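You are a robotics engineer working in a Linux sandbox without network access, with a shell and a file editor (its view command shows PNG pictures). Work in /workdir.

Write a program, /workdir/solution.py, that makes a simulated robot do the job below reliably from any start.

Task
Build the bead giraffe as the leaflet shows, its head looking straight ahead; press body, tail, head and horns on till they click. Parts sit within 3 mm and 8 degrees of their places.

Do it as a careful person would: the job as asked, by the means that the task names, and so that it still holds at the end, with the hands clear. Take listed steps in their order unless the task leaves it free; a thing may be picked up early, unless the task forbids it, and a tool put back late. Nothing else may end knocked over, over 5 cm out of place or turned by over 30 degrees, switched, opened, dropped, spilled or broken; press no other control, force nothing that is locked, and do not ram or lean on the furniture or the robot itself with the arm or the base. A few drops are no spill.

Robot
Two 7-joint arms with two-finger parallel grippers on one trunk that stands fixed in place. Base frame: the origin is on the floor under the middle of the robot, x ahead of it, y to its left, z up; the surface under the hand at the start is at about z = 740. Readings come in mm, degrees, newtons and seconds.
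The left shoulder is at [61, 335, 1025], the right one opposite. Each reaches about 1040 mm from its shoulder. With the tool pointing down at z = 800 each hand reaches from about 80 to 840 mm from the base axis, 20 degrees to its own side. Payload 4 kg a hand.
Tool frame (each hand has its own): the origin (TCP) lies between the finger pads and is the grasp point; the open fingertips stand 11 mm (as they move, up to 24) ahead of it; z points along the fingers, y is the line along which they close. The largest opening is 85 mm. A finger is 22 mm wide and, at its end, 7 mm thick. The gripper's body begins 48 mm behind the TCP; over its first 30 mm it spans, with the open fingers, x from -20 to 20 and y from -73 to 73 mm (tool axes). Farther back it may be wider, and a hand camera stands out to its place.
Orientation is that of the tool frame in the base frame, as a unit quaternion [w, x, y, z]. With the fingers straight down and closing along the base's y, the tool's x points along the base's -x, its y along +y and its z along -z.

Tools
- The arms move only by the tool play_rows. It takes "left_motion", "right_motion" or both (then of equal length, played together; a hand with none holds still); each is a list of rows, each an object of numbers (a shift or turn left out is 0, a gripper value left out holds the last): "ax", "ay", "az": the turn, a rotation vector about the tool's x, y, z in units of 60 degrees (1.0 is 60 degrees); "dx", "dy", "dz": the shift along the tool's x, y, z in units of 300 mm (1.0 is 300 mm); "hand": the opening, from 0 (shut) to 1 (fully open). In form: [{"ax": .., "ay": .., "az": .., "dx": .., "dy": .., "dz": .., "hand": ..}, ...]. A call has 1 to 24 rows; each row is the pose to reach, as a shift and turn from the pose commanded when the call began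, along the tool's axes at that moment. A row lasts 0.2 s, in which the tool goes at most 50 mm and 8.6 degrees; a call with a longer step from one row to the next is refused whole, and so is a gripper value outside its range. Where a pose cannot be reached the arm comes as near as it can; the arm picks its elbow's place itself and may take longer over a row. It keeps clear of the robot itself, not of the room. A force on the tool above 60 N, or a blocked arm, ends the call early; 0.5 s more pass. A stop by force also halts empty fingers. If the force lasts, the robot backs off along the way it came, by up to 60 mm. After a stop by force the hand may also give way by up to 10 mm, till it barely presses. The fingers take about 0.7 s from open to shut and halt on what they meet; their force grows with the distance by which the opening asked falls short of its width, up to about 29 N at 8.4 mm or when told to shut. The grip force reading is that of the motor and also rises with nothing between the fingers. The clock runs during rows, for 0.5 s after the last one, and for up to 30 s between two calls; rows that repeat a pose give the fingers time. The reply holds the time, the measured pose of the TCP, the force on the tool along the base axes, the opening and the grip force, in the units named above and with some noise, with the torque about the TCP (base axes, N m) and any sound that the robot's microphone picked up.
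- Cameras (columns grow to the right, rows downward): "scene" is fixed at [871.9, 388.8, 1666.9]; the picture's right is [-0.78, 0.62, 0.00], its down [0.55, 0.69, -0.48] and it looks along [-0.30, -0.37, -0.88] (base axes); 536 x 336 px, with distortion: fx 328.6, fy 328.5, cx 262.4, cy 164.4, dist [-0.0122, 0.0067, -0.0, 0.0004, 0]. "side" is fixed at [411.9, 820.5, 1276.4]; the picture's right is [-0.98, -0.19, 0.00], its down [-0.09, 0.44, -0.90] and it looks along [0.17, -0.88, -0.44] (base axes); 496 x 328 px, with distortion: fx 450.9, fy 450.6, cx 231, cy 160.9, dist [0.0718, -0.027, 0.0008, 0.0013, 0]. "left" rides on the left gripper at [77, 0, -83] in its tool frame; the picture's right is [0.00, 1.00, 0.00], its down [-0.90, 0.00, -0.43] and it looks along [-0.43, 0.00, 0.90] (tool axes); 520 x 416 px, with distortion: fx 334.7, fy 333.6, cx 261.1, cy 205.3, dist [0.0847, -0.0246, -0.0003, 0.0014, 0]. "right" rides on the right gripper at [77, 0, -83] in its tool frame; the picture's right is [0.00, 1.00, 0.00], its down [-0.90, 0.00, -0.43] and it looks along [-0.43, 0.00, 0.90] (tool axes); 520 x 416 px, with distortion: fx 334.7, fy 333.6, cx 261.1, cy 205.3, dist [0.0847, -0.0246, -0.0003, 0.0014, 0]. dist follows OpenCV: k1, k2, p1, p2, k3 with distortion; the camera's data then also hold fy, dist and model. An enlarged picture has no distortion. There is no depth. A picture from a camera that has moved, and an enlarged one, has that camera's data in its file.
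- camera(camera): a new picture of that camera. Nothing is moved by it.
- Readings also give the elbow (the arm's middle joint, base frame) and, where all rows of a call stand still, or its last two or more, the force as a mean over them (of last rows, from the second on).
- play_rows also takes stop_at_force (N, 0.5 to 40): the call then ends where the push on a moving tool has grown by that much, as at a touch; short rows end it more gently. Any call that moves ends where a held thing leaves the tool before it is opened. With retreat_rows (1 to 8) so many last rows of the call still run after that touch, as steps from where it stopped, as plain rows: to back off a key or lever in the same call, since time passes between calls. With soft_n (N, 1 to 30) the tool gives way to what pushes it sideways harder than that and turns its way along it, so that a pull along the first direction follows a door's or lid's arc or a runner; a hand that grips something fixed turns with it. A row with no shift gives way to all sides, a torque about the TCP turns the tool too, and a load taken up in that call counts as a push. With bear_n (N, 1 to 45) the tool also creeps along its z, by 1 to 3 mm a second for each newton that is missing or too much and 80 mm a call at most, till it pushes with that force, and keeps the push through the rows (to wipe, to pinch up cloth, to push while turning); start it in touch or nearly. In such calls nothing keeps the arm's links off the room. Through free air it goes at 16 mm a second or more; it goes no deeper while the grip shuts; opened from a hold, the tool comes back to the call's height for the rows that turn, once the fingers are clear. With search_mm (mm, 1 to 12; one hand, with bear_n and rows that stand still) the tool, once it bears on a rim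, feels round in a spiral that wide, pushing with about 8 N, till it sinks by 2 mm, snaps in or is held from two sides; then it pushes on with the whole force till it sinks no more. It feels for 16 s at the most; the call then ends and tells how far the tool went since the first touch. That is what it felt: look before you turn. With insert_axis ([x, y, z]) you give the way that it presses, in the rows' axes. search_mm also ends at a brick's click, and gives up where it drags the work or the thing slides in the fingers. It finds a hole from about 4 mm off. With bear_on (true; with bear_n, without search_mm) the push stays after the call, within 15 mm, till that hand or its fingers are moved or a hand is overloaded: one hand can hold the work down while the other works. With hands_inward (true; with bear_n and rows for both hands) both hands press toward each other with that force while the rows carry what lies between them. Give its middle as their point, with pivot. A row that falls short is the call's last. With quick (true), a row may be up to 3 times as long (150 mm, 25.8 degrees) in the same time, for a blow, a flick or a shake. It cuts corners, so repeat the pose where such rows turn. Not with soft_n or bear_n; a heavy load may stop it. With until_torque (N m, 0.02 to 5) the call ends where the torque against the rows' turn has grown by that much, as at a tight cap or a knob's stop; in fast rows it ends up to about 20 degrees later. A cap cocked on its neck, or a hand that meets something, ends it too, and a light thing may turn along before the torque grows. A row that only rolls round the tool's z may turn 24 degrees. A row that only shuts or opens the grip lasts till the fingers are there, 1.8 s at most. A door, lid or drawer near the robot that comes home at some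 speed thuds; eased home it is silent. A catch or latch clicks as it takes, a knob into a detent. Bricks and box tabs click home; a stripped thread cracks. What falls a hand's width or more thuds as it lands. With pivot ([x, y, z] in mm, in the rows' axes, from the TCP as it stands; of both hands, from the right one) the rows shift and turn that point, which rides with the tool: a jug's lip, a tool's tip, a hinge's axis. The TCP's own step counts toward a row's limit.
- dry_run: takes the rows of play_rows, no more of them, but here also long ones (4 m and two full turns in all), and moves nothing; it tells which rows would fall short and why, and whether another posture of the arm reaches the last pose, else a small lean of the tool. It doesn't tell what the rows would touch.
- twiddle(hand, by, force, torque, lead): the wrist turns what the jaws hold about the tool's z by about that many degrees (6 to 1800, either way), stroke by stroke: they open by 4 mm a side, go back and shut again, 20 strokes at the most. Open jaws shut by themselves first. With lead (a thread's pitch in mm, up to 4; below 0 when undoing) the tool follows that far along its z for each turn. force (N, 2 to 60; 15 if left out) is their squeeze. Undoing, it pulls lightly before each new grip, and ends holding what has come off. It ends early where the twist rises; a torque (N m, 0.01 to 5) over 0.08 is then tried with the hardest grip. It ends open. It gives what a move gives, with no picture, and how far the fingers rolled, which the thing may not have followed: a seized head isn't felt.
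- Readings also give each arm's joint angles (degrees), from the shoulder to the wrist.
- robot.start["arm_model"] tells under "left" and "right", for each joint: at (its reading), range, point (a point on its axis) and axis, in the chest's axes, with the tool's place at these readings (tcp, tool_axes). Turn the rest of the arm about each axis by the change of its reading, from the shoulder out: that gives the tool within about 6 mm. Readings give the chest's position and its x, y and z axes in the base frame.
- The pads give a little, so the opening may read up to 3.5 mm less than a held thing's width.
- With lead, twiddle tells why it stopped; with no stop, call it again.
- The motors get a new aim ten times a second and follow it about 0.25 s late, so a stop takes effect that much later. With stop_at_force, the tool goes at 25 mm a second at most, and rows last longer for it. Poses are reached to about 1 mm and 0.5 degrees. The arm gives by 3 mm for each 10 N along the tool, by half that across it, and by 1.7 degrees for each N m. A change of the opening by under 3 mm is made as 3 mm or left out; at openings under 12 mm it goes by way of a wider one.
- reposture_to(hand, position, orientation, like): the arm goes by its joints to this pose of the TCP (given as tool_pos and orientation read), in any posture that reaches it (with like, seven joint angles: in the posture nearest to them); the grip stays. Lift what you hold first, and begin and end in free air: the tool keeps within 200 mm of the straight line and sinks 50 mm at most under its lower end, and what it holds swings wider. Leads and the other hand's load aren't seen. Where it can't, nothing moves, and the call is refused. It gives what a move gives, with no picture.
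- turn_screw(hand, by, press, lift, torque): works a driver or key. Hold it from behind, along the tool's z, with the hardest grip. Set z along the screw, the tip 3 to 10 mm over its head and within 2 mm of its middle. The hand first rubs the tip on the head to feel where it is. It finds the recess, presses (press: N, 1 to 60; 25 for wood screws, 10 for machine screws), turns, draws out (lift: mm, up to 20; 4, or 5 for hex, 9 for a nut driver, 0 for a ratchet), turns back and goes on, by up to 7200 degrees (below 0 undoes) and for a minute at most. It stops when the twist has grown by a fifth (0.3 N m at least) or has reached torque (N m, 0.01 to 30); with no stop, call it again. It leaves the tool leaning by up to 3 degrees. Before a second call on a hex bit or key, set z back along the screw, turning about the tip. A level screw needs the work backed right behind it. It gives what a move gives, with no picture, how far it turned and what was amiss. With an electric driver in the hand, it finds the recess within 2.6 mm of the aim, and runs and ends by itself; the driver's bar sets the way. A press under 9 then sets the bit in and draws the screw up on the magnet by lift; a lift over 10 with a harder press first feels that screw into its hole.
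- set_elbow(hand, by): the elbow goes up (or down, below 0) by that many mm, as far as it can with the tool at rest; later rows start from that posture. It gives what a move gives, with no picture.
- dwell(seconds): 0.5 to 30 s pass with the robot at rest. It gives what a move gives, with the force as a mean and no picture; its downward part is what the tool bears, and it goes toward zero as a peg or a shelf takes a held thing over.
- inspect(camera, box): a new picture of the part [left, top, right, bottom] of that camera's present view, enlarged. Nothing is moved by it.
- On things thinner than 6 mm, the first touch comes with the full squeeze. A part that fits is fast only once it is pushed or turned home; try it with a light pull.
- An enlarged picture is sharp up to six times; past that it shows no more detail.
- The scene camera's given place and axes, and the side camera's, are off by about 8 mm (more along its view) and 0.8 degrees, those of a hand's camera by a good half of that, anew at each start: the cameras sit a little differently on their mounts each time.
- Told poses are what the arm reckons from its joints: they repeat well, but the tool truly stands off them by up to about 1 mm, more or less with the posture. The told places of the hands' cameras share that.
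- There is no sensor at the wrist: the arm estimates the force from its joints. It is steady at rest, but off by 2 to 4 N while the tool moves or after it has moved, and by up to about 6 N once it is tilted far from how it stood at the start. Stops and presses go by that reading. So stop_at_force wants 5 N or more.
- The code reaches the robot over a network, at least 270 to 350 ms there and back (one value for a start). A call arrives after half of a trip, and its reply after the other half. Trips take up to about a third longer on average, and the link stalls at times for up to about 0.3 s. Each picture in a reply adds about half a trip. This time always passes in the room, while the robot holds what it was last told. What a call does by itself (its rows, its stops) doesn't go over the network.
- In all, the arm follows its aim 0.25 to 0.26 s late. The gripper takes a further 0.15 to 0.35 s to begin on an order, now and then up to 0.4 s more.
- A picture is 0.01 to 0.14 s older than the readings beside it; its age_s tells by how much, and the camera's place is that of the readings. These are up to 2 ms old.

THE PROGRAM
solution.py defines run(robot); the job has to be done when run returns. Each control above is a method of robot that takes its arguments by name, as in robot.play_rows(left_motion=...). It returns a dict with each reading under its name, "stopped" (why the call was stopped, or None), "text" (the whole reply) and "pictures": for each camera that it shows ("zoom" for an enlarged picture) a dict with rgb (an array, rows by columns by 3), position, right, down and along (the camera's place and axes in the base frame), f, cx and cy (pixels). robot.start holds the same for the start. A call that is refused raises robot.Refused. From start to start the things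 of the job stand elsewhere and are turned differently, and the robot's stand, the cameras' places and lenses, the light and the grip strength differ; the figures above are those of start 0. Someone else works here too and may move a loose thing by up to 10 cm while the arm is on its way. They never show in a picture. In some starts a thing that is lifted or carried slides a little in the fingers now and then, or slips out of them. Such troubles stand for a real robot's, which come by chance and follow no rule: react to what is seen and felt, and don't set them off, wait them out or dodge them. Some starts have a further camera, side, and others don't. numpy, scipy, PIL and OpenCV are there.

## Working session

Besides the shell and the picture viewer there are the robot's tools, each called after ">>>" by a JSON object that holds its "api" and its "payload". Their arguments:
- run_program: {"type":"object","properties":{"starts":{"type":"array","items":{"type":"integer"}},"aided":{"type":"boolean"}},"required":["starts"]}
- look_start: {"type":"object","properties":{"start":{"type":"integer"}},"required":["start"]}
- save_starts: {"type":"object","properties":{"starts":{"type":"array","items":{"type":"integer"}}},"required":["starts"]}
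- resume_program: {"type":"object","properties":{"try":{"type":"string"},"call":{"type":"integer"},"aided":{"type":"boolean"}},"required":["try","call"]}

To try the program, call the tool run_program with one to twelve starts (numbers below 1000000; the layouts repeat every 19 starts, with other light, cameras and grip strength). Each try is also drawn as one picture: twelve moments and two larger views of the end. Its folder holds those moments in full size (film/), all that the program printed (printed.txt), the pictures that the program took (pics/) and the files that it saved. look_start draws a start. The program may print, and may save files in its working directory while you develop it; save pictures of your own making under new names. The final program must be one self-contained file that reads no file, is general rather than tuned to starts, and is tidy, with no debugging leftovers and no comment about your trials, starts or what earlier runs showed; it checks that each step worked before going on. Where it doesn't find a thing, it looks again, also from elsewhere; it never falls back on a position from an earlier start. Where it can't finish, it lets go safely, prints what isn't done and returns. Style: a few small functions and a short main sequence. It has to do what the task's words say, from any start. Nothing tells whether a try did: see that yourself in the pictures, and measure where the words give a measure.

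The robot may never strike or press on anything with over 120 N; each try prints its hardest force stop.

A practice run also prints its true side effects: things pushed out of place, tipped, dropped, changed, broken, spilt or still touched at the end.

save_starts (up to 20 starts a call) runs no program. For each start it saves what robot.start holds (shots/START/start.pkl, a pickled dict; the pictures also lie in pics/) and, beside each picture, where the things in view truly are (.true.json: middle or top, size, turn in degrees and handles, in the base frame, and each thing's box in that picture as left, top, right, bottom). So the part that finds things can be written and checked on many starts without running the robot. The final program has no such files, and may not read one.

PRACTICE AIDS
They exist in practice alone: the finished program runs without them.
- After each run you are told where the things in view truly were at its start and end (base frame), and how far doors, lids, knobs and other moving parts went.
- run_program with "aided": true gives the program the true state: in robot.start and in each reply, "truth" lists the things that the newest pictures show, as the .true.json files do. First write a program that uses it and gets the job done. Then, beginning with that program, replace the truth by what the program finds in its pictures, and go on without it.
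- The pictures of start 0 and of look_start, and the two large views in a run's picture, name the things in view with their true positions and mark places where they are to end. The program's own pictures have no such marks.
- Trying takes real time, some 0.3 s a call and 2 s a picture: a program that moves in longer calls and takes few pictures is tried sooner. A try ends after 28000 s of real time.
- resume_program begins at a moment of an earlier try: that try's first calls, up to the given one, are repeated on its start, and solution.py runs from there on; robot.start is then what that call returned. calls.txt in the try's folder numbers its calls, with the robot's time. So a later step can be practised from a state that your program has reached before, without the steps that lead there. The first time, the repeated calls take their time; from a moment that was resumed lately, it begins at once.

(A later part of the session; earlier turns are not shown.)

```bash
cd /workdir && cat dev/lg.sh && bash dev/lg.sh 029_start31 | tail -80
```

```text
# usage: lg.sh rundir [extra pattern]
grep -E "plan_|stopped|CHECK|NOT|heard|Error|rouble|TROUBLE|CLOSER|END|^touch|^depth|REFUSED|^HEAD|reposture${2:+|$2}" /workdir/runs/$1/log.txt | sed 's/the commanded pose now.*//; s/the force on the tool changed.*//' | cut -c1-190
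3 reposture_to survey>use>park 
56 reposture_to survey>use>park 
136 reposture_to orbit>use>park 
CHECKPOINT 160 looked
  plan_shift cpu1 r c1.4 w34 tip[-33.    0.   40.5] lean3/0 b17 base[486.5 -85.1 754.7] y-156.4 t3.3 s0.00
164 reposture_to pick>use>park 
TROUBLE the base is not where it was
CHECKPOINT 273 looked
CHECKPOINT 273 0 prepared
  plan_mount cpu0 l c0.1 w21 tip[0.  0.  3.5] lean0/0 b35 hoof[352.6  62.5 748. ] y13.6 t0.0 s0.80
depth hoof (0, 0) 10.7 10.7
CHECKPOINT 302 1 hoof
  plan_mount cpu0 r c0.1 w21 tip[0.  0.  3.5] lean0/0 b35 hoof[ 462.1 -186.6  748. ] y12.5 t0.0 s0.74
depth hoof (0, 0) 10.8 10.8
CHECKPOINT 331 2 hoof
  plan_mount cpu0 l c0.1 w21 tip[0.  0.  3.5] lean0/0 b35 hoof[531.4  82.5 754. ] y8.7 t0.0 s0.73
depth hoof (0, 0) 10.7 10.7
CHECKPOINT 362 3 hoof
  plan_mount cpu0 l c0.1 w21 tip[0.  0.  3.5] lean0/0 b35 hoof[612.4  40.3 754. ] y-1.7 t0.0 s0.75
depth hoof (0, 0) 10.8 10.8
CHECKPOINT 391 4 hoof
  plan_mount cpu0 r c0.0 w18 tip[ 0.  0. 22.] lean0/0 b31 leg[639.1 -73.9 768.5] y14.8 t0.0 s0.73
395 reposture_to pick>use>park 
depth leg (0, 0) 10.9 10.9
CHECKPOINT 422 5 leg
  plan_mount cpu0 l c0.0 w18 tip[ 1.4  0.  22.1] lean10/10 b39 leg[709.5  79.5 768.5] y-8.3 t0.0 s0.76
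depth leg (0, 0) 10.7 10.7
CHECKPOINT 455 6 leg
  plan_mount cpu0 r c0.1 w18 tip[ 2.7  0.  22.5] lean20/20 b48 leg[741.1  -7.6 768.5] y-19.1 t0.0 s0.78
459 reposture_to pick>use>park 
depth leg (0, 0) 10.6 10.6
CHECKPOINT 490 7 leg
  plan_mount cpu0 r c0.1 w18 tip[ 2.7  0.  22.5] lean20/20 b48 leg[754.2  30.3 768.5] y-5.8 t0.0 s0.80
depth leg (0, 0) 10.6 10.6
CHECKPOINT 519 8 leg
  plan_shift cpu1 r c4.7 w6 tip[33.  -6.8 92.3] lean10/100 b38 body[ 726.3 -264.8  773. ] y69.8 t90.0 s0.66
  plan_shift cpu0 r c1.0 w40 tip[0. 0. 2.] lean0/0 b36 block[ 620.2 -298.7  754. ] y-0.0 t0.0 s0.78
  plan_shift cpu0 r c1.0 w35 tip[-4.8  0.  10.6] lean10/10 b26 head[ 750.8 -159.1  760. ] y-148.5 t0.0 s0.70
  plan_shift cpu1 r c4.7 w6 tip[33.  -6.8 92.3] lean10/100 b38 body[ 726.3 -264.8  773. ] y69.8 t90.0 s0.66
  plan_shift cpu0 r c1.0 w35 tip[-4.8  0.  10.6] lean10/10 b26 head[ 750.8 -159.1  760. ] y-148.5 t0.0 s0.70
  plan_shift cpu1 r c4.7 w6 tip[33.  -6.8 92.3] lean10/100 b38 body[ 726.3 -264.8  773. ] y69.8 t90.0 s0.66
564 t1078 shift>set_down>feel r 14 [ 442.5 -407.2  831.6] F [0.8 0.6 2. ] o 6.1 stopped in row 13 (right hand): 
  plan_mount cpu0 r c0.1 w54 tip[-12.3   0.   12.5] lean20/20 b56 body[ 480.3 -398.6  758. ] y164.9 t0.0 s0.66
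TROUBLE the body is not where it was
CLOSER [ 480.3 -398.6  758. ] 260 out ['horn[ 599.2 -413.1  746.1] y-86.5 t91.0 s0.63', 'horn[ 522.8 -326.5  752.2] y-47.2 t89.0 s0.69', 'body[ 480.3 -398.6  758. ] y164.9 t0.0 s0.66'] in ['
  plan_shift cpu0 r c0.4 w54 tip[-12.3   0.   12.5] lean9/20 b56 body[ 479.7 -361.4  767.1] y-158.1 t10.7 s0.76
  plan_mount cpu0 r c0.1 w54 tip[-12.3   0.   12.5] lean20/20 b56 body[ 460.7 -380.3  758. ] y135.3 t0.0 s0.76
depth body (0, 0) 7.8 7.8
TROUBLE the giraffe is not where it was
640 reposture_to survey>use>park 
CHECKPOINT 741 looked
744 t1395 build>press>travel r 20 [401.4 -47.  927.4] F [-6.  -6.9 33.5] o 0.0 heard: snap
745 t1396 build>press>travel r 1 [402.8 -46.8 926.7] F [ 2.5 -1.1 -0.2] o 5.7 stops so far: 1, the hardest at 69 N|stopped in row 1 (right hand): the force on the tool passed its limit at 69
TROUBLE the right arm was stopped: stopped in row 1 (right hand): the force on the tool passed its limit at 69 N (the readings are from after the stop); the commanded pose is now the measure
CLOSER [403.7 -47.2 926.7] 260 out ['orange[496.6  29.  748. ] y-2.8 t0.0 s0.76', 'yellow[445.   63.5 748. ] y17.0 t0.0 s0.78'] in ['orange[496.5  28.6 748. ] y-4.8 t0.0 s0.75', 'yellow[445.
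CHECKPOINT 761 9 body
  plan_mount cpu0 r c1.1 w20 tip[-2.9  0.  12.8] lean54/30 b62 tail[ 714.2 -395.2  748.9] y-158.1 t84.1 s0.60
TROUBLE the right arm fell short
TROUBLE the right arm found no way back
TROUBLE the right arm found no way back
TROUBLE the right arm found no way back
TROUBLE the right arm found no way back
TROUBLE the right arm found no way back
CHECKPOINT 803 9 tail
TROUBLE the right arm found no way back
TROUBLE the right arm found no way back
TROUBLE the right arm found no way back
TROUBLE the right arm found no way back
TROUBLE the right arm found no way back
TROUBLE the right arm found no way back
END real 1152 cpu 96 MB 287
```

```bash
cd /workdir && cat src/30_arm.py src/80_skills.py
```

```text
# ---------------------------------------------------------------- arms

UPPER_ARM, FOREARM, WRIST = 421.0, 314.5, 309.5
AT_EASE = [-85, 35, -105, 103, 35, 90, 85]  # joint angles of a parked arm


def rows_from(start, poses, opening=None):
    rows, turned = [], np.zeros(3)
    for T in poses:
        step = inverse(start) @ T
        short = turn_of(step[:3, :3])
        turned = min(short, short - 360 * unit(short), key=lambda v: np.linalg.norm(v - turned))
        values = [*(step[:3, 3] / 300), *(turned / 60)]
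        rows.append(dict(zip(('dx', 'dy', 'dz', 'ax', 'ay', 'az'), map(float, values))))
        if opening is not None:
            rows[-1]['hand'] = float(np.clip(opening / 85, 0, 1))
    return rows


def between(a, b, millimetres, degrees, ease=False):
    """Poses from a to b, which are given as position, lean and spin."""
    span = b - a
    n = max(np.linalg.norm(span[:3]) / millimetres, (np.linalg.norm(span[3:6]) + abs(span[6])) / degrees)
    steps = np.ones(int(n) + 1)
    if ease and n > 1:
        steps = np.r_[0.35, 0.7, steps[1:], 0.7, 0.35]
    states = a + np.outer(np.cumsum(steps) / steps.sum(), span)
    return [pose(s[:3], hand_frame(s[6], s[3:6])) for s in states]


class Arm:
    def __init__(self, robot, world, side):
        self.robot, self.world, self.side = robot, world, side
        self.outward = Y if side == 'left' else -Y
        self.reading, self.offset = robot.start, np.zeros(3)
        self.shoulder = np.add(robot.start['chest position'], robot.start['arm_model'][side]['point'][1])
        self.aim, self.readings = self.pose, 1  # the commanded pose, and how many readings vouch for it
        picture = robot.start['pictures'][side]
        self.mount = inverse(self.pose) @ camera_pose(picture)
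        self.lens = picture['f'], np.array([picture['cx'], picture['cy']]), np.array(picture['rgb'].shape[1::-1])
        self.correction = np.eye(4)
        self.white = np.ones(3)
        self.load = None  # the held thing, posed in the tool frame
        self.source, self.width = None, 0  # the hand's pose and opening when it took that thing
        self.tried = []  # poses that were tried for the present step

    def read(self, name):
        return np.array(self.reading[f'{self.side}_{name}'], float)

    @property
    def pose(self):
        R = Rotation.from_quat(np.roll(self.read('orientation'), -1)).as_matrix()
        return pose(self.read('tool_pos') + self.offset, R)

    @property
    def opening(self):
        return float(self.read('opening'))

    def fingers(self, T):
        return Thing('fingers', T, finger_solids(self.opening))

    def held(self, T):
        """The held thing as it lies in the room when the hand is at a pose."""
        return self.load.at(T @ self.load.pose)

    # -- reach

    def elbow(self, T):
        """Where the elbow will be about, and the distance from shoulder to wrist."""
        line = T[..., :3, 3] - WRIST * T[..., :3, 2] - self.shoulder
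        span = np.linalg.norm(line, axis=-1, keepdims=True)
        along = (UPPER_ARM ** 2 - FOREARM ** 2 + span ** 2) / (2 * span)
        across = unit(np.cross(Z, line)) * self.outward[1]
        up = unit(Z - unit(line) * unit(line)[..., 2:])
        height = np.sqrt(np.maximum(UPPER_ARM ** 2 - along ** 2, 0))
        return self.shoulder + unit(line) * along + height * (0.9 * up + 0.436 * across), span[..., 0]

    def strain(self, T):
        """0 where the arm is at ease, rising toward its limits, and infinite beyond them."""
        elbow, span = self.elbow(T)
        wrist = T[..., :3, 3] - WRIST * T[..., :3, 2]
        bend = angle(wrist - elbow, T[..., :3, 2])
        local = np.einsum('...i,...ij->...j', wrist - elbow, T[..., :3, :3])
        roll = np.abs(np.degrees(np.arctan2(local[..., 1], local[..., 0])))
        slack = np.stack([(726 - span) / 35, (span - 290) / 60, (114 - bend) / 12, (bend - 12) / 20, (172 - roll) / 20,
                          (wrist[..., 0] - 100) / 90])
        return np.where(slack.min(0) > 0, (np.maximum(1 - slack, 0) ** 2).sum(0), np.inf)

    def state(self, T, elbow=None):
        """Position, lean and spin of a pose, the spin counted the way the last joint allows."""
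        lean, spin = lean_and_spin(T[:3, :3])
        elbow = self.elbow(T)[0] if elbow is None else elbow
        forearm = turn(-lean) @ (T[:3, 3] - WRIST * T[:3, 2] - elbow)
        stop = np.degrees(np.arctan2(forearm[1], forearm[0]))
        return np.r_[T[:3, 3], lean, stop + (spin - stop) % 360]

    def leaning(self, spin, lean, place):
        """The hand's frame with its wrist leaning toward the shoulder, as seen from a place."""
        return hand_frame(spin, unit(np.cross(Z, self.shoulder - place)) * lean)

    # -- moving

    def call(self, poses, opening=None, **options):
        """Plays poses as rows and keeps track of the commanded pose; returns why it was stopped, if it was."""
        try:
            self.reading = self.robot.play_rows(**{self.side + '_motion': rows_from(self.aim, poses, opening)}, **options)
        except self.robot.Refused as refusal:
            raise Trouble(f'a move was refused: {refusal}')
        self.world.clicked |= bool(re.search('heard:.*(snap|click)', self.reading['text']))
        miss = inverse(poses[-1]) @ self.pose
        if self.reading['stopped'] or np.linalg.norm(miss[:3, 3]) > 2.5:
            self.aim, self.readings = self.pose, 0
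        else:
            self.readings = min(self.readings + 1, 6)
            self.aim = poses[-1] @ pose(miss[:3, 3] / self.readings, turn(turn_of(miss[:3, :3]) / self.readings))
        if self.load and self.opening < self.width - 3.5:
            raise Trouble(f'the {self.load.kind} slipped', self.pose[:3, 3])
        return self.reading['stopped']

    def follow(self, poses):
        poses = poses + poses[-1:]
        for i in range(0, len(poses), 20):
            if self.call(poses[i:i + 20]):
                raise Trouble(f"the {self.side} arm was stopped: {self.reading['stopped']}", self.pose[:3, 3])
        if np.linalg.norm(self.pose[:3, 3] - poses[-1][:3, 3]) > 20:
            raise Trouble(f'the {self.side} arm fell short')

    def line(self, goal, millimetres=30, degrees=6, start=None):
        """Poses on the short straight way to a goal."""
        a, b = self.state(self.aim if start is None else start), self.state(goal)
        b[6] = a[6] + (b[6] - a[6] + 180) % 360 - 180
        return between(a, b, millimetres, degrees, ease=True)

    def glide(self, goal, millimetres=30):
        self.follow(self.line(goal, millimetres))

    def feel(self, goal, force, millimetres):
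        """Moves straight to a goal unless the tool meets something; returns the distance that is left."""
        poses, way = self.line(goal, millimetres), unit(goal[:3, 3] - self.aim[:3, 3])
        for i in range(0, len(poses), 24):
            if self.call(poses[i:i + 24], stop_at_force=force):
                break
        return (goal[:3, 3] - self.pose[:3, 3]) @ way

    def push(self, most, lowest):
        """From a touch, presses straight down, harder and harder, until something clicks or a force or height is reached."""
        idle, start, goal = self.read('contact_force'), self.pose, self.aim
        for _ in range(16):
            force, drift = self.read('contact_force') - idle, self.pose[:3, 3] - start[:3, 3]
            if self.world.clicked or force[2] > most or self.pose[2, 3] < lowest:
                break
            goal = shifted(goal, (0.15 * force - 0.8 * drift) * (1, 1, 0) - 3.2 * Z)
            if self.call([goal] * 3):
                break
            self.aim = goal

    def grip(self, opening):
        self.call([self.aim] * 3, opening)

    def in_reach(self, poses):
        if len(poses) > 24:
            poses = [poses[i] for i in np.linspace(0, len(poses) - 1, 24).round().astype(int)]
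        try:
            reply = self.robot.dry_run(**{self.side + '_motion': rows_from(self.aim, poses)})
        except self.robot.Refused:
            return False
        return 'fall short' not in reply['text']

    def skin(self):
        hand = hand_skin(self.opening)
        return hand if self.load is None else np.concatenate([hand, self.load.skin()])

    def ways(self, a, b, margin, aside):
        """Ways up, across and down from one state to another that keep a margin from everything, the lowest first."""
        points, things, low = self.skin(), self.world.obstacles(), max(a[2], b[2])
        for height in (low, *np.arange(low + 40, 1200, 40)):
            stops = [a, self.stepped_aside(a, aside), self.stepped_aside(b, aside), b]
            stops[2:2] = [self.drawn_in(np.r_[s[:2], height, s[3:]]) for s in stops[1:3]]
            legs = [(p, q) for p, q in zip(stops, stops[1:]) if np.abs(p - q).max() > 0.01] or [(a, b)]
            if all(clearance(between(p, q, 15, 8), points, things, 15).min() >= margin for p, q in legs):
                yield legs

    def routes(self, goal):
        """A few ways to a goal for each sense in which the hand can turn; narrow ones only if there are no others."""
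        a, b = self.state(self.aim, self.read('elbow')), self.state(goal)
        room = clearance([self.aim, goal], self.skin(), self.world.obstacles()).min() - 1
        for end in b + np.outer((0, 360, -360), np.eye(7)[6]):
            for margin, aside in ((12, 0), (5, 50), (3, 0)) if abs(end[6] - a[6]) < 350 else ():
                legs = None
                for legs in itertools.islice(self.ways(a, end, min(margin, room), aside), 0, 10, 2):
                    yield legs
                if legs:
                    break

    def stepped_aside(self, state, by):
        """The state, moved away from the giraffe if that is near."""
        away = (state[:3] - self.world.giraffe.centre) * (1, 1, 0) if self.world.giraffe else 999 * X
        return state + np.r_[by * unit(away) * (np.linalg.norm(away) < 250), np.zeros(4)]

    def drawn_in(self, state):
        """The state, moved toward the shoulder if it lies beyond the arm's length."""
        while self.elbow(pose(state[:3], hand_frame(state[6], state[3:6])))[1] > 726 and state[0] > 300:
            state[:2] += 8 * unit(self.shoulder - state[:3])[:2]
        return state

    def spread(self, opening):
        """Sets the empty fingers, after rising as far as they need to move freely."""
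        points = np.concatenate([hand_skin(width) for width in np.linspace(self.opening, opening, 8)])
        poses = [shifted(self.aim, height * Z) for height in range(0, 200, 20)]
        free = np.argmax(np.minimum(clearance(poses, points, self.world.obstacles()), 6))
        if free and not self.travel(poses[free]):
            raise Trouble(f'the {self.side} hand found no room for its fingers')
        self.grip(opening)

    def travel(self, goal, beyond=()):
        """Goes to a goal if there is a way, and the poses beyond it can be reached from there."""
        for legs in self.routes(goal):
            if self.in_reach([T for p, q in legs for T in between(p, q, 150, 40)] + list(beyond)):
                speed = (47, 8) if self.load is None else (36, 7)
                path = []
                for p, q in legs:
                    path += path[-1:] + between(p, q, *speed, ease=True)
                self.follow(path)
                return True
        return False

    def wound(self):
        """Whether the shoulder joints have drifted toward their ends."""
        yaw, pitch, roll = self.read('joint angles')[:3]
        return pitch < 3 or not -120 < yaw < 80 or not -145 < roll < 70

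    def park(self, afresh=False):
        """Takes the hand out to the side, and unwinds the arm there if need be."""
        goal = pose(self.outward * 470 + (330, 0, 1060), hand_frame(self.outward[1] * 80))
        there = np.linalg.norm(self.pose[:3, 3] - goal[:3, 3]) < 10 or self.travel(goal)
        if not there and not self.travel(shifted(self.aim, max(1120 - self.aim[2, 3], 0) * Z)):
            raise Trouble(f'the {self.side} arm found no way back')
        if afresh or not there or self.wound():
            try:
                self.reading = self.robot.reposture_to(
                    hand=self.side, position=goal[:3, 3].tolist(), like=AT_EASE,
                    orientation=np.roll(Rotation.from_matrix(goal[:3, :3]).as_quat(), 1).tolist())
            except self.robot.Refused as refusal:
                if not there:
                    raise Trouble(f'the {self.side} arm found no way back: {refusal}')
            self.aim, self.readings = self.pose, 1

    # -- looking

    def picture(self, box):
        reply = self.robot.inspect(camera=self.side, box=[float(b) for b in box])
        return View(reply['pictures']['zoom'], self)

    def zoom(self, target, size):
        """An enlarged picture that takes in a ball of the given size about a place."""
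        f, centre, extent = self.lens
        q = point(inverse(self.pose @ self.mount @ self.correction), target)
        middle = centre + f * q[:2] / q[2]
        half = np.minimum(f * size / 2 * np.linalg.norm(q) / q[2] ** 2 * np.array([1.25, 1]), extent / 2)
        middle = np.clip(middle, half, extent - half)
        return self.picture([*(middle - half), *(middle + half)])

    def viewpoint(self, R, target, reach, ahead=18, aside=0):
        """The pose that shows a place at these angles from the fingers' direction."""
        ray = unit(np.array([-np.tan(np.radians(ahead)), np.tan(np.radians(aside)), 1]))
        return pose(target - R @ (self.mount[:3, 3] + reach * ray), R)

    def visit(self, goals, margin=12):
        """Goes to the first of the goals that is free and can be reached."""
        for goal in goals:
            free = np.isfinite(self.strain(goal)) and clearance(goal, self.skin(), self.world.obstacles())[0] > margin
            if free and self.travel(goal):
                return True
        return False


# ---------------------------------------------------------------- handling parts

ON_TABLE = (8, 8, 0.02, 0.02, 0.02, 15)
NUDGES = [(0, 0), (0, 0), (0.8, 0), (-0.8, 0), (0, 0.9), (0, -0.9), (0.9, 0.9), (-0.9, -0.9), (0.9, -0.9), (-0.9, 0.9), (1.7, 0), (-1.7, 0)]
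SLIDES, TWISTS = (0, 2.5, -2.5, 5, -5, 7.5, -7.5), (0, 7, -7, 15, -15, 25, -25, 36, -36)


def span(thing):
    return 2 * np.linalg.norm(thing.corners() - thing.centre, axis=1).max()


def pick(world, move):
    """Checks from close by where the part is, grips it and lifts it."""
    arm, grip = world.use(move.arm), move.grip
    part, around = move.part.at(move.take @ inverse(grip.pose)), world.around(move.part)
    room = clearance(move.take, hand_skin(grip.width + PLAY), around, 9)[0]
    arm.spread(grip.width + PLAY + 2 * max(room - 4, 0))
    arm.tried.append(move.take)
    if not arm.travel(move.take @ pose(-HOVER * Z), [move.take]):
        raise Trouble(f'there is no way to the {part.kind}', look=False)
    view = arm.zoom(part.centre, span(part) + 25)
    seen = fit(part, [view], (6, 4, *FINE), ON_TABLE, others=[view.fingers, *around])
    if match(seen, [view], around) < 0.35 or np.linalg.norm(seen.centre - part.centre) > 6:
        raise Trouble(f'the {part.kind} is not where it was', None if part.kind == 'base' else part.centre)
    take = seen.pose @ grip.pose
    arm.glide(take @ pose(-24 * Z))
    if arm.feel(take, 8, 4) > 2.5:
        arm.glide(take @ pose(-HOVER * Z))
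        raise Trouble(f'the fingers met something near the {part.kind}', part.centre)
    arm.grip(0)
    if not -5 < arm.opening - grip.width < 3:
        arm.grip(grip.width + PLAY + 4)
        arm.glide(take @ pose(-HOVER * Z))
        raise Trouble(f'the {part.kind} was missed', part.centre)
    miss = (inverse(arm.pose) @ take)[:3, 3] * (1, 0, 1)
    arm.load, arm.source, arm.width = part.at(pose(miss) @ inverse(grip.pose)), take, arm.opening
    world.remove(move.part)
    arm.glide(shifted(take, 25 * Z), 10)


def let_go(arm):
    arm.load = None
    arm.grip(arm.opening + PLAY + 3)


def set_down(world, arm, puts):
    """Lowers the held part until it stands, at the first of these poses of the hand that can be reached, and leaves it there."""
    for put in puts:
        if arm.travel(shifted(put, 25 * Z), [put, put @ pose(-HOVER * Z)]):
            break
        arm.tried.append(put)
    else:
        raise Trouble(f'there is no way to set the {arm.load.kind} down', look=False)
    arm.glide(shifted(put, 14 * Z), 10)
    arm.feel(shifted(put, -2.5 * Z), 6, 1.5)
    part = arm.held(arm.pose)
    arm.glide(arm.pose)
    let_go(arm)
    world.add(part)
    arm.glide(arm.aim @ pose(-HOVER * Z), 15)


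def put_back(world, arm):
    """Sets the held part down where it came from, or else wherever it can be."""
    part, grip = arm.held(arm.source), Grip(inverse(arm.load.pose), arm.opening)
    elsewhere = (put for stance in STANCES[part.kind] for _, put in placer(world, part, stance)(arm, grip))
    set_down(world, arm, itertools.chain([arm.source], elsewhere))


def shift(world, move):
    pick(world, move)
    set_down(world, move.arm, [move.put])


def seating(world, arm, step, near):
    """The hand's pose near a given one in which the held part would be home."""
    goal = world.giraffe.pose @ pose(step.seat)
    if arm.load.kind in SMALL:
        held = (near @ arm.load.pose)[:3, :3]
        goal[:3, :3] = turn(swing(held[:, 2], goal[:3, 2])) @ held
    return goal @ inverse(arm.load.pose)


def raised(world, T, height):
    return shifted(T, height * world.giraffe.pose[:3, 2])


def lookouts(world, arm, step, home):
    """Poses above the seat, beginning with those from which the camera sees the part's mates past part and fingers."""
    mates = apply(world.giraffe.pose, step.mates)
    points = np.concatenate([mates + 6 * axis for axis in (X, Y, -X, -Y, 0 * Z)])
    away = unit((mates.mean(0) - point(home, arm.mount[:3, 3])) * (1, 1, 0))
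    poses = [shifted(raised(world, home, step.entry + up), back * away)
             for up, back in sorted(itertools.product((22, 32, 45), (0, 12, 25, 40, 60, 80)), key=sum)]
    return sorted(poses, key=lambda T: -in_sight(points, point(T, arm.mount[:3, 3]), [arm.held(T), arm.fingers(T)]).sum())


def showcases(world, arm, step, home):
    """Poses near the seat, beginning with those in which the camera sees nothing but the table behind the held part."""
    def clutter(T):
        eye, points = point(T, arm.mount[:3, 3]), apply(T, rim)
        return 1 - in_sight(eye + 8 * (points - eye), eye, things).mean() + np.linalg.norm(T[:3, 3] - home[:3, 3]) / 2000

    rim = arm.load.skin(12)[:, :3]
    rim, things = rim + 6 * unit(rim - arm.load.centre), world.things()
    offsets = [(0, 0, 35), (0, 0, 80)] + [turn(heading * Z) @ (far, 0, 50) for far in (50, 90) for heading in ROUND[::3]]
    return sorted((shifted(raised(world, home, step.entry), offset) for offset in offsets), key=clutter)


def sight_load(world, arm, step):
    """Measures how the part lies in the fingers, most closely where it meets its mates; its height is found by touch."""
    def fitted(part, reaches, slide=0, twist=0, focus=None):
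        part = part.at(moved(part.pose, np.r_[slide, 0, 0, 0, twist, 0], part.centre, axes))
        part = fit(part, [view], reaches, (1, 1, 0.02, 0.7, 2, 0.7), axes, [view.fingers, world.giraffe], focus)
        part.score = match(part, [view]) - abs(slide) / 200 - abs(twist) / 500
        return part

    held = arm.held(arm.pose)
    view = arm.zoom(held.centre, span(held) + 22)
    axes = np.c_[np.cross(arm.pose[:3, 1], Z), arm.pose[:3, 1], Z]
    still = fitted(held, (4, *FINE))
    slid = max((fitted(held, FINE[:3], slide, twist) for slide in SLIDES for twist in TWISTS), key=lambda part: part.score)
    seen = fitted(slid if slid.score > still.score + 0.1 else still, FINE, focus=np.subtract(step.mates, step.seat) - step.entry * Z)
    if seen.score > DOUBTFUL:
        arm.load = seen.at(inverse(arm.pose) @ seen.pose)
    if seen.score <= DOUBTFUL or angle(seen.pose[:3, 2], held.pose[:3, 2]) > 13:
        raise Trouble(f'the {held.kind} has slid in the fingers', arm.source[:3, 3])


def sight_giraffe(world, arm, focus):
    """Measures where the giraffe is, most closely near some of its points."""
    places = apply(world.giraffe.pose, focus)
    wide = arm.zoom(places.mean(0) - 25 * Z, 170)
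    hiding = [wide.fingers] + ([arm.held(arm.pose)] if arm.load else [])
    giraffe = fit(world.giraffe, [wide], COARSE + FINE[:3], (8, 8, 0.02, 0.02, 0.02, 2), others=hiding + world.around(world.giraffe))
    if match(giraffe, [wide], hiding) < DOUBTFUL:
        raise Trouble('the giraffe is not where it was')
    near = arm.zoom(apply(giraffe.pose, focus).mean(0), 50 + np.ptp(places, axis=0).max())
    world.giraffe = fit(giraffe, [near], FINE, (2, 2, 0.02, 0.02, 0.02, 0.5), others=hiding, focus=focus)


def approach(world, arm, step):
    """Carries the held part low toward the giraffe and up to its place; returns the hand's pose in which it would be home."""
    way = (world.giraffe.centre - arm.aim[:3, 3]) * (1, 1, 0)
    if np.linalg.norm(way) > 240:
        arm.visit([shifted(arm.aim, way - 190 * unit(way) + up * Z) for up in (0, 30, 60)])
    for _, home in mountings(world, arm, step, arm.load, Grip(inverse(arm.load.pose), arm.opening + 2))[:4]:
        if arm.travel(raised(world, home, step.entry + 35), [raised(world, home, step.entry - 9)]):
            return home
        arm.tried.append(raised(world, home, step.entry))
    raise Trouble(f'there is no way to bring the {step.kind} to its place', look=False)


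def line_up(world, arm, step, home):
    """Looks at the held part and at its mates; returns the hand's pose in which the part would be home."""
    arm.visit(showcases(world, arm, step, home))
    sight_load(world, arm, step)
    arm.visit(lookouts(world, arm, step, seating(world, arm, step, home)), 5)
    sight_giraffe(world, arm, step.mates)
    return seating(world, arm, step, home)


def engage(world, arm, step):
    """Lowers the held part onto its rods or into its hole; returns the hand's pose for the part being home."""
    home, depth = approach(world, arm, step), 8 if step.press else 11
    for along, across in NUDGES:
        home = line_up(world, arm, step, home)
        aim = shifted(home, along * unit(np.cross(home[:3, 1], Z)) + across * home[:3, 1])
        rim = raised(world, aim, step.entry)[2, 3]
        arm.glide(raised(world, aim, step.entry + 20), 15)
        arm.glide(raised(world, aim, step.entry + 7), 8)
        arm.feel(raised(world, aim, step.entry - depth), 6, 1)
        early = arm.pose[2, 3] - rim
        if step is HEAD and early < 1:  # its socket is snug from the mouth on
            arm.push(8, rim - 5)
        log('depth', step.kind, (along, across), round(-early, 1), round(rim - arm.pose[2, 3], 1))
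        if rim - arm.pose[2, 3] > (2.5 if step is HEAD else depth - 3):
            return aim
        arm.load = arm.load.at(shifted(arm.load.pose, -0.9 * (early + 0.3) * aim[2, :3]))
        arm.glide(raised(world, aim, step.entry + 20), 10)
    raise Trouble(f'the {step.kind} would not go on', arm.source[:3, 3])


def lowest_release(world, arm, step, home):
    """How far above its seat a bead has to be let go for the hand to stay clear."""
    heights = np.arange(step.entry - 11, 0.5, -2.0)
    gaps = clearance([raised(world, home, height) for height in heights], hand_skin(arm.opening + PLAY + 3), world.obstacles(), 5)
    return heights[max(np.minimum.accumulate(gaps > 2).sum() - 1, 0)]


def mount(world, step, move):
    """Fetches a part, puts it on as far as it goes easily, and lets go of it."""
    arm, world.clicked = move.arm, False
    pick(world, move)
    home = engage(world, arm, step)
    if step is HEAD:
        arm.push(20, home[2, 3] - 1)
    elif step.press:
        arm.feel(home, 10, 2)
    else:
        arm.feel(raised(world, home, lowest_release(world, arm, step, home)), 12, 5)
    arm.glide(arm.pose)
    let_go(arm)
    world.record(world.built + [step])
    arm.glide(raised(world, home, step.entry + 25), 15)


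def press(world, arm, step):
    """Presses a part home with the shut fingertips."""
    top = point(world.giraffe.pose, np.add(step.seat, step.press))
    poses = np.array([pose(top, arm.leaning(spin, lean, top)) @ pose(-fingertip(0) * Z) for spin in ROUND for lean in (0, 8, 16)])
    gaps = clearance(poses + pose(6 * Z) - pose(), hand_skin(0, pads=False), world.obstacles(), 20)
    costs = effort(world, arm, poses, 0, 0) + angle(poses[:, :3, 2], -Z) / 10 + 3 * ramp(gaps, 20, 0) ** 2
    arm.spread(0)
    for touch in poses[np.argsort(costs)[:6]]:
        if arm.travel(shifted(touch, 30 * Z), [touch]):
            break
    else:
        raise Trouble(f'there is no way to press the {step.kind}')
    sight_giraffe(world, arm, [np.add(step.seat, step.press)])
    touch = shifted(touch, point(world.giraffe.pose, np.add(step.seat, step.press)) - top)
    arm.glide(shifted(touch, 13 * Z), 8)
    arm.feel(shifted(touch, -4 * Z), 6, 1)
    log('touch', arm.pose[:3, 3] - touch[:3, 3])
    arm.push(48, touch[2, 3] - 3)
    log('touch', arm.pose[:3, 3] - touch[:3, 3], arm.read('contact_force'))
    arm.glide(shifted(touch, 30 * Z), 10)


def viewpoints(arm, part, rest):
    """Poses from which the hand's camera sees a part past the rest of the giraffe, the best first."""
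    def cost(T):
        eye = point(T, arm.mount[:3, 3])
        return arm.strain(T) + abs(angle(eye - part.centre, Z) - 40) / 100 - in_sight(part.skin()[:, :3], eye, [rest]).mean()

    frames = [arm.leaning(spin, lean, part.centre) for spin in range(0, 360, 45) for lean in (0, 20, 40)]
    return sorted((arm.viewpoint(R, part.centre, 230, 12) for R in frames), key=cost)


def in_place(world, arm, step):
    """Whether the camera finds a step's part at its seat, from where it is or from elsewhere."""
    rest = world.model([other for other in world.built if other is not step])
    part = Thing(step.kind, rest.pose @ pose(step.seat))

    def seen():
        view = arm.zoom(part.centre, span(part) + 30)
        found = fit(part, [view], (5, 4, *FINE), (1.5, 1.5, 0.5, 0.3, 0.3, 1), others=[view.fingers, rest])
        return match(found, [view], [rest]) > 0.3

    places = iter(viewpoints(arm, part, rest))
    return seen() or any(arm.visit(places) and seen() for _ in range(3))


def check_head(world):
    """Measures from three sides whether the head looks straight ahead."""
    body, seat = world.model(STEPS[:STEPS.index(HEAD)]), pose(HEAD.seat)
    head = Thing('head', body.pose @ seat)
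    views = world.orbit(world.busy, head.centre - 60 * Z, 200, 290, [(20, 14, 0), (110, 14, 0), (200, 14, 0)])
    body = fit(body, views, COARSE + FINE, ON_TABLE, others=[head])
    head = fit(head.at(body.pose @ seat), views, COARSE + FINE, (2, 2, 1, 0.1, 0.1, 15), others=[body])
    aside = turn_of((inverse(body.pose) @ head.pose)[:3, :3])[2]
    log('HEAD', len(views), round(match(body, views, [head]), 2), round(match(head, views), 2), inverse(body.pose @ seat)[:3] @ head.pose[:, 3], round(aside, 1))
    for view in views: overlay(view, [body, head])
    if len(views) < 2 or match(head, views) < DOUBTFUL:
        raise Trouble('the head was not seen well')
    if abs(aside) > 8:
        raise Trouble(f'the head looks {abs(aside):.0f} degrees aside', look=False)
```

```bash
cd /workdir && cat src/90_main.py src/70_plan.py
```

```text
# ---------------------------------------------------------------- the job

def upright(part):
    return abs(part.pose[2, 2]) > 0.9999 if part.kind in BEADS else part.pose[2, 2] > 0.9999


def make_way(world, parts):
    """Shifts one of the parts, or else something that hems the first of them in."""
    move = next(filter(None, (plan_shift(world, part) for part in parts)), None)
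    if not move or move.cost > 3:
        near = [thing for thing in world.around(parts[0])
                if thing.kind not in world.fixed and parts[0].distance(thing.skin()[:, :3]).min() < 35]
        move = min(filter(None, [move] + [plan_shift(world, thing) for thing in near]), key=lambda move: move.cost, default=None)
    if not move:
        raise Trouble(f'no grasp was found for the {parts[0].kind}', parts[0].centre)
    shift(world, move)


def next_move(world, step):
    """The move that mounts a part for this step; parts are stood up or freed first where need be."""
    for attempt in range(5):
        parts = [thing for thing in world.loose if thing.kind == step.kind]
        if not parts:
            raise Trouble(f'no {step.kind} is in sight')
        parts.sort(key=lambda part: (not upright(part), np.linalg.norm(part.centre - world.giraffe.centre)))
        for part in parts:
            if part.kind in PEGS or upright(part):
                move = plan_mount(world, step, part)
                if move.cost < 4 + 3 * attempt:
                    return move
        make_way(world, parts)
    raise Trouble(f'no good grasp was found for the {step.kind}', parts[0].centre)


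def firm(world):
    """Whether the base lies flat and is borne wherever parts are pressed on."""
    points = apply(world.giraffe.pose, list(itertools.product((-48, 44), (-15, 15), (0,))))
    return upright(world.giraffe) and np.abs(floor_under(points, world.supports[:1]) - points[:, 2]).max() < 2


def prepare(world):
    """Finds everything, and makes the base stand firm."""
    if not world.calibrated:
        world.look_over()
    for _ in range(3):
        if firm(world):
            return
        make_way(world, [world.giraffe])
        world.look_at_giraffe()
    raise Trouble('the base does not stand firm')


def steps(world):
    """The leaflet's steps, with the horns in the order that leaves the easier way to the second one."""
    def hindrance(order):
        trial = copy.copy(world)
        trial.record(world.built + order[:1])
        return min((plan_mount(trial, order[1], horn).cost for horn in horns), default=0)

    yield from STEPS[:-2]
    horns = [thing for thing in world.loose if thing.kind == 'horn']
    horns += [horn.at(place) for horn in horns for place in free_places(world, horn, *STANCES['horn'])[0][:1]]
    yield from min(STEPS[-2:], STEPS[:-3:-1], key=hindrance)


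def build(world, step):
    """Puts a step's part on, presses it home if it has to click, and checks that it sits."""
    if step not in world.built:
        mount(world, step, next_move(world, step))
    if step.press and not world.clicked:
        press(world, world.busy, step)
    if not in_place(world, world.busy, step):
        world.record(world.built[:-1])
        world.look_again()
        if not world.missing()[step.kind]:
            raise Trouble(f'the {step.kind} came off again', look=False)
        world.record(world.built + [step])
        raise Trouble(f'the {step.kind} was not seen to sit', look=False)
    if step.press and not world.clicked:
        raise Trouble(f'the {step.kind} did not click', look=False)


def empty_hands(world):
    """Puts back what a hand still holds."""
    for arm in world.arms:
        if arm.load:
            arm.width = 0
            arm.grip(0)
            if arm.opening > 2:
                arm.park(afresh=True)
                put_back(world, arm)
        arm.load = None


def recover(world, trouble):
    empty_hands(world)
    if not trouble.look:
        world.busy.park(afresh=True)
    if trouble.look and world.calibrated:
        if trouble.place is not None and world.giraffe:
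            world.look_closer(trouble.place, 260)
        if trouble.place is None or world.missing() or not world.giraffe:
            world.look_again()


def persist(world, task, *arguments):
    """Tries a task a few times, looking again after each setback; returns the last one if none of the tries worked."""
    trouble = None
    for _ in range(6):
        try:
            if trouble:
                recover(world, trouble)
            task(world, *arguments)
        except Trouble as setback:
            trouble = setback
            log('TROUBLE', trouble)
        else:
            for arm in world.arms:
                arm.tried.clear()
            return None
    return trouble


def withdraw(world):
    empty_hands(world)
    for arm in sorted(world.arms, key=lambda arm: arm is not world.busy):
        arm.park()


def assemble(world):
    """Builds the giraffe as far as it can; yields what is amiss."""
    trouble = persist(world, prepare)
    if not trouble:
        for step in steps(world):
            trouble = persist(world, build, step)
            if step not in world.built:
                break
            if trouble:
                yield trouble
        else:
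            yield persist(world, check_head)
            return
    yield trouble
    yield 'not put on: ' + ', '.join(step.kind for step in STEPS if step not in world.built)


def run(robot):
    world = World(robot)
    faults = [*assemble(world), persist(world, withdraw)]
    print('; '.join(f'Not done: {fault}' for fault in faults if fault) or 'The giraffe is built.')
# ---------------------------------------------------------------- choosing grasps

# A step puts a part's origin at a seat on the base. The part first meets its mates, the rod tips
# or the hole, when it is higher by entry. Parts that click are pressed at a point of their own.
Step = namedtuple('Step', 'kind seat mates entry press', defaults=(None,))
HEAD_SEAT = np.subtract(NECK_ROD, NECK_SOCKET)
STEPS = [
    *(Step('hoof', (x, y, 20), [(x, y, 94)], 74) for x, y in LEG_RODS),
    *(Step('leg', (x, y, 36), [(x, y, 94)], 58) for x, y in LEG_RODS),
    Step('body', (0, 0, 81.5), [(x, y, 94) for x, y in LEG_RODS], 12.5, (-5, 0, 36)),
    Step('tail', (*TAIL_HOLE, 117.5), [(*TAIL_HOLE, 117.5)], PIN, (0, 0, 28.7)),
    *(Step(kind, (*NECK_ROD, 117.5 + 16 * i), [(*NECK_ROD, 226.5)], 109 - 16 * i) for i, kind in enumerate(('orange', 'yellow') * 3)),
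    Step('head', (*HEAD_SEAT, 214), [(*NECK_ROD, 226.5)], 12.5, (*NECK_SOCKET, 28)),
    *(Step('horn', (*HEAD_SEAT + xy, 242), [(*HEAD_SEAT + xy, 242)], PIN, (0, 0, 22.8)) for xy in HORN_HOLES),
]
HEAD = STEPS[-3]

# Where a part can be pinched: the middle, the line of closing, the width there, and how little it is liked.
PINCHES = {
    'base': [((33, 0, 45), Y, 44, 0), ((-33, 0, 45), Y, 34, 0)],
    'block': [((x, 0, 10), Y, 40, abs(x) / 50) for x in (-44, -22, 0, 22, 44)],
    'hoof': [((0, 0, 8), Y, 21, 0), ((0, 0, 11), Y, 21, 0.4), ((0, 0, 13), Y, 21, 1), ((0, 0, 8), Z, 16, 1)],
    'leg': [((0, 0, 30), Y, 18, 0), ((0, 0, 21), Y, 18, 0.2), ((0, 0, 38), Y, 18, 0.3), ((0, 0, 22.5), Z, 45, 1)],
    'orange': [((0, 0, 8), Y, 24, 0), ((0, 0, 11), Y, 24, 0.4), ((0, 0, 13), Y, 24, 1), ((0, 0, 8), Z, 16, 1)],
    'body': [((-15, 0, 20), Y, 54, 0), ((-28, 0, 20), Y, 54, 0.4), ((-10, 0, 18), Z, 36, 0)]
            + [((*NECK_ROD, z), X, 6, z / 35 - 1) for z in (52, 66, 85, 110)],
    'head': [((-4, 0, 15), Y, 35.4, 0), ((8, 0, 15), Y, 35.4, 0.4), ((0, 0, 14), Z, 28, 0)],
    'horn': [((0, 0, 16), Y, 12.2, 0), ((0, 0, 6.7), Z, 32, 1)],
    'tail': [((0, 0, 19.7), Y, 20, 0), ((0, 0, 9.7), Z, 38, 1)],
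}
PINCHES['yellow'] = PINCHES['orange']

# How a part is set down: upright if that can be done, else on a side from which it can be raised.
STANCES = {'base': [0 * X], 'block': [0 * X], 'body': [0 * X, 90 * X, -90 * X], 'head': [0 * X, 90 * Y], 'horn': [90 * Y], 'tail': [78 * Y],
           **dict.fromkeys(BEADS, [0 * X, 90 * Y])}
SPINS = np.array([pose(R=turn(heading * Z)) for heading in ROUND])
PLAY, HOVER = 7, 55

Grip = namedtuple('Grip', 'pose width')
Move = namedtuple('Move', 'cost arm part grip take put')


def grips(kind):
    """The hand's poses in a part's frame, their widths and their costs."""
    found = []
    for middle, across, width, cost in PINCHES[kind]:
        start = np.c_[np.cross(across, -Z), across, -Z] if across is not Z else np.c_[Y, Z, X]
        spins = [0] if kind in SMALL else [0, 180]
        pitches = [0] if kind in SMALL and across is Z else range(-180, 180, 10)
        asides = (0, -6, 6, -7.5, 7.5) if kind == 'horn' else (0, -6, 6)
        for spin, pitch, aside, (depth, shallow) in itertools.product(spins, pitches, asides, ((8, 0), (4.5, 0.1), (2.8, 0.8))):
            T = pose(middle, start @ turn(spin * Z) @ turn(pitch * Y)) @ pose((aside, 0, depth - fingertip(width)))
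            found.append((T, width, cost + shallow + abs(aside) / 25))
    return map(np.array, zip(*found))


def spins_of(part):
    return SPINS if part.kind in SMALL else SPINS[:1]


def likenesses(part):
    """The poses in which a part looks as it does; those of a round part begin with a level y axis."""
    if part.kind not in SMALL:
        return part.pose[None]
    spins = part.pose @ pose(R=turn(np.degrees(np.arctan2(part.pose[2, 1], part.pose[2, 0])) * Z)) @ SPINS
    flip = pose(2 * part.bulk.middle, turn(180 * X))
    return np.concatenate([spins, spins @ flip]) if part.kind in BEADS else spins


def effort(world, arm, poses, widths, back=HOVER):
    """What hand poses cost the arm; infinite where it cannot take or leave them, or the fingertips would meet the table."""
    lean = angle(poses[..., :3, 2], -Z)
    cost = arm.strain(poses + pose(45 * Z) - pose()) + (arm.strain(poses) + arm.strain(poses @ pose(-back * Z))) / 2
    cost += np.where(lean < 100, 0.3 * (lean / 45) ** 2, np.inf)
    for tried in arm.tried:
        cost += 1.5 * (np.abs(poses - tried)[..., :3, :].reshape(*cost.shape, 12) @ np.tile((1, 1, 1, 0.02), 3) < 1.2)
    free = np.isfinite(cost)
    widths = np.broadcast_to(widths, cost.shape)[free]
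    for x, y in itertools.product((-11, 11), (-1, 1)):
        corner = np.stack([np.full(len(widths), x), y * (widths / 2 + 9), fingertip(widths), np.ones(len(widths))], -1)
        corner = (poses[free] @ corner[..., None])[:, :3, 0]
        cost[free] += np.where(corner[:, 2] > floor_under(corner, world.supports[:1]) + 1.2, 0, np.inf)
    return cost


def crowding(world, poses, width, things):
    """What nearness to things costs for hands that go through rows of poses."""
    points = hand_skin(width + PLAY)
    gaps = clearance(poses, points, things + world.furniture[2:], 8).reshape(len(poses), -1).min(1)
    floors = clearance(poses[:, 0], points, world.furniture[:2], 2)
    return np.where((gaps > 0.5) & (floors > 0.8), 2 * ramp(gaps, 8, 0) ** 2, np.inf)


def way_in(poses):
    """The poses through which a hand takes or leaves a thing on the table."""
    return np.stack([poses, poses @ pose(-25 * Z), poses @ pose(-HOVER * Z), poses + pose(30 * Z) - pose()], 1)


def way_on(world, step, poses):
    """The poses through which a hand puts a part on, given those in which the part would be home."""
    heights = (0 if step.press else step.entry - 14, step.entry, step.entry + 25)
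    return np.stack([poses + pose(height * world.giraffe.pose[:3, 2]) - pose() for height in heights], 1)


def ranked(costs, poses, further, count=24):
    """The best poses with their costs, once the further cost of the most promising ones is added."""
    order = [i for i in np.argsort(costs)[:count] if np.isfinite(costs[i])]
    totals = costs[order] + further(poses[order]) if order else []
    return sorted(((total, poses[i]) for total, i in zip(totals, order) if np.isfinite(total)), key=lambda pair: pair[0])


def cheapest(world, part, placings, liking=lambda arm, poses: 0):
    """The best move that takes a part up and puts it down in one of the ways that placings ranks."""
    poses, widths, costs = grips(part.kind)
    others, alone = [thing for thing in world.things() if thing is not part], [part.at(pose())]
    takes = likenesses(part)[:, None] @ poses
    best = Move(np.inf, *[None] * 5)
    for arm in sorted(world.arms, key=lambda arm: np.linalg.norm(arm.shoulder - part.centre)):
        efforts = effort(world, arm, takes, widths) + costs + liking(arm, poses)
        for i in np.argsort(efforts.min(0)):
            if efforts[:, i].min() >= best.cost:
                break
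            grip = Grip(poses[i], widths[i])
            if clearance(grip.pose, hand_skin(grip.width + 3), alone, 2)[0] < 0.3:
                continue
            puts = placings(arm, grip, best.cost - efforts[:, i].min())
            found = puts and ranked(efforts[:, i], takes[:, i], lambda T: crowding(world, way_in(T), grip.width, others))
            if found and found[0][0] + puts[0][0] < best.cost:
                best = Move(found[0][0] + puts[0][0], arm, part, grip, found[0][1], puts[0][1])
    return best


def mountings(world, arm, step, part, grip, budget=np.inf):
    """The hand's poses in which a part, gripped so, would be home."""
    poses = world.giraffe.pose @ pose(step.seat) @ spins_of(part) @ grip.pose
    others = [thing for thing in world.things() if thing is not part]
    costs = effort(world, arm, poses + pose(step.entry * Z) - pose(), grip.width, 0)
    return ranked(np.where(costs < budget, costs, np.inf), poses,
                  lambda T: crowding(world, way_on(world, step, T), grip.width, others))


def plan_mount(world, step, part):
    def poor_view(arm, poses):
        slant = angle(apply(poses, arm.mount[None, :3, 3])[:, 0], Z)
        return 3 * ramp(slant - 13 * (part.kind == 'tail'), 30, 15) + 3 * ramp(slant, 60, 90) + 6 * ramp(slant, 95, 110)

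    return cheapest(world, part, lambda arm, grip, budget: mountings(world, arm, step, part, grip, budget), poor_view)


def places_for(world, part, model):
    """Spots and headings at which a part might be set down, and how little they are liked."""
    if part.kind == 'block':
        steps = [(x, y, 0) for x in range(-36, 37, 6) for y in range(-36, 37, 6) if np.hypot(x, y) < 37]
        return np.array([shifted(part.pose, step) for step in steps]), np.linalg.norm(steps, axis=1) / 200
    spots = np.stack(np.meshgrid(np.arange(380, 740, 20.0), np.arange(-400, 401, 20.0), TABLE), -1).reshape(-1, 3)
    spots[:, 2] = floor_under(spots, world.supports[:1])
    headings = SPINS[:1] if part.kind in BEADS and model.pose[2, 2] > 0.9 else SPINS
    poses = (np.array([pose(spot) for spot in spots])[:, None] @ headings).reshape(-1, 4, 4)
    moved_by = np.linalg.norm(poses[:, :3, 3] - part.centre, axis=1)
    if part.kind == 'base':
        return poses, moved_by / 60 + angle(poses[:, :3, 0], part.pose[:3, 0]) / 45
    if part.kind in PEGS:
        moved_by += 600 * ramp(np.abs(poses[:, 1, 3]), 100, 400)  # both arms should reach it
    return poses, moved_by / 400 + ramp(poses[:, 0, 3], 560, 760) + (1 + (poses[:, :3, :3] @ model.pose[:3, 2])[:, 0]) / 4


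def free_places(world, part, stance):
    """Poses in which a part can be set down on a level floor with room around it, and their costs."""
    model = resting(part, turn(stance))
    poses, costs = places_for(world, part, model)
    keep = np.argsort(costs)[:4000]
    poses, costs = poses[keep], costs[keep]
    rim = apply(poses, model.skin(25)[:, :3] * (1, 1, 0) + 6 * unit(model.skin(25)[:, :3] * (1, 1, 0)))
    level = (np.abs(floor_under(rim, world.supports[:1]) - poses[:, 2:3, 3]) < 2).all(1)
    level &= world.furniture[0].distance(rim - 70 * Z).max(1) < -40
    poses, costs = poses[level] @ shifted(model.pose, 1.5 * Z), costs[level]
    others = [thing for thing in world.things() if thing is not part] + world.furniture[2:]
    gaps = clearance(poses, part.at(pose()).skin(12 if part.kind == 'block' else 22), others, 45)
    costs = costs + np.where(gaps > 8, 2 * ramp(gaps, 45, 5) ** 2, np.inf)
    if part.kind != 'base':
        costs += len(world.built) / 12 * ramp(np.linalg.norm(poses[:, :3, 3] - world.giraffe.centre, axis=1), 240, 120)
    keep = np.argsort(costs)[:60]
    return poses[keep], costs[keep]


def placer(world, part, stance):
    """A function that ranks the hand's poses for setting a part down in a stance."""
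    others = [thing for thing in world.things() if thing is not part]
    places, costs = free_places(world, part, stance)
    goals, costs = (places[:, None] @ spins_of(part)).reshape(-1, 4, 4), np.repeat(costs, len(spins_of(part)))

    def placings(arm, grip, budget=np.inf):
        totals = costs + effort(world, arm, goals @ grip.pose, grip.width)
        return ranked(np.where(totals < budget, totals, np.inf), goals @ grip.pose,
                      lambda T: crowding(world, way_in(T), grip.width, others), 8)

    return placings


def plan_shift(world, part):
    """The best move that sets a part down at a free place, as nearly upright as can be."""
    moves = (cheapest(world, part, placer(world, part, stance)) for stance in STANCES[part.kind])
    return next((move for move in moves if move.arm), None)
```

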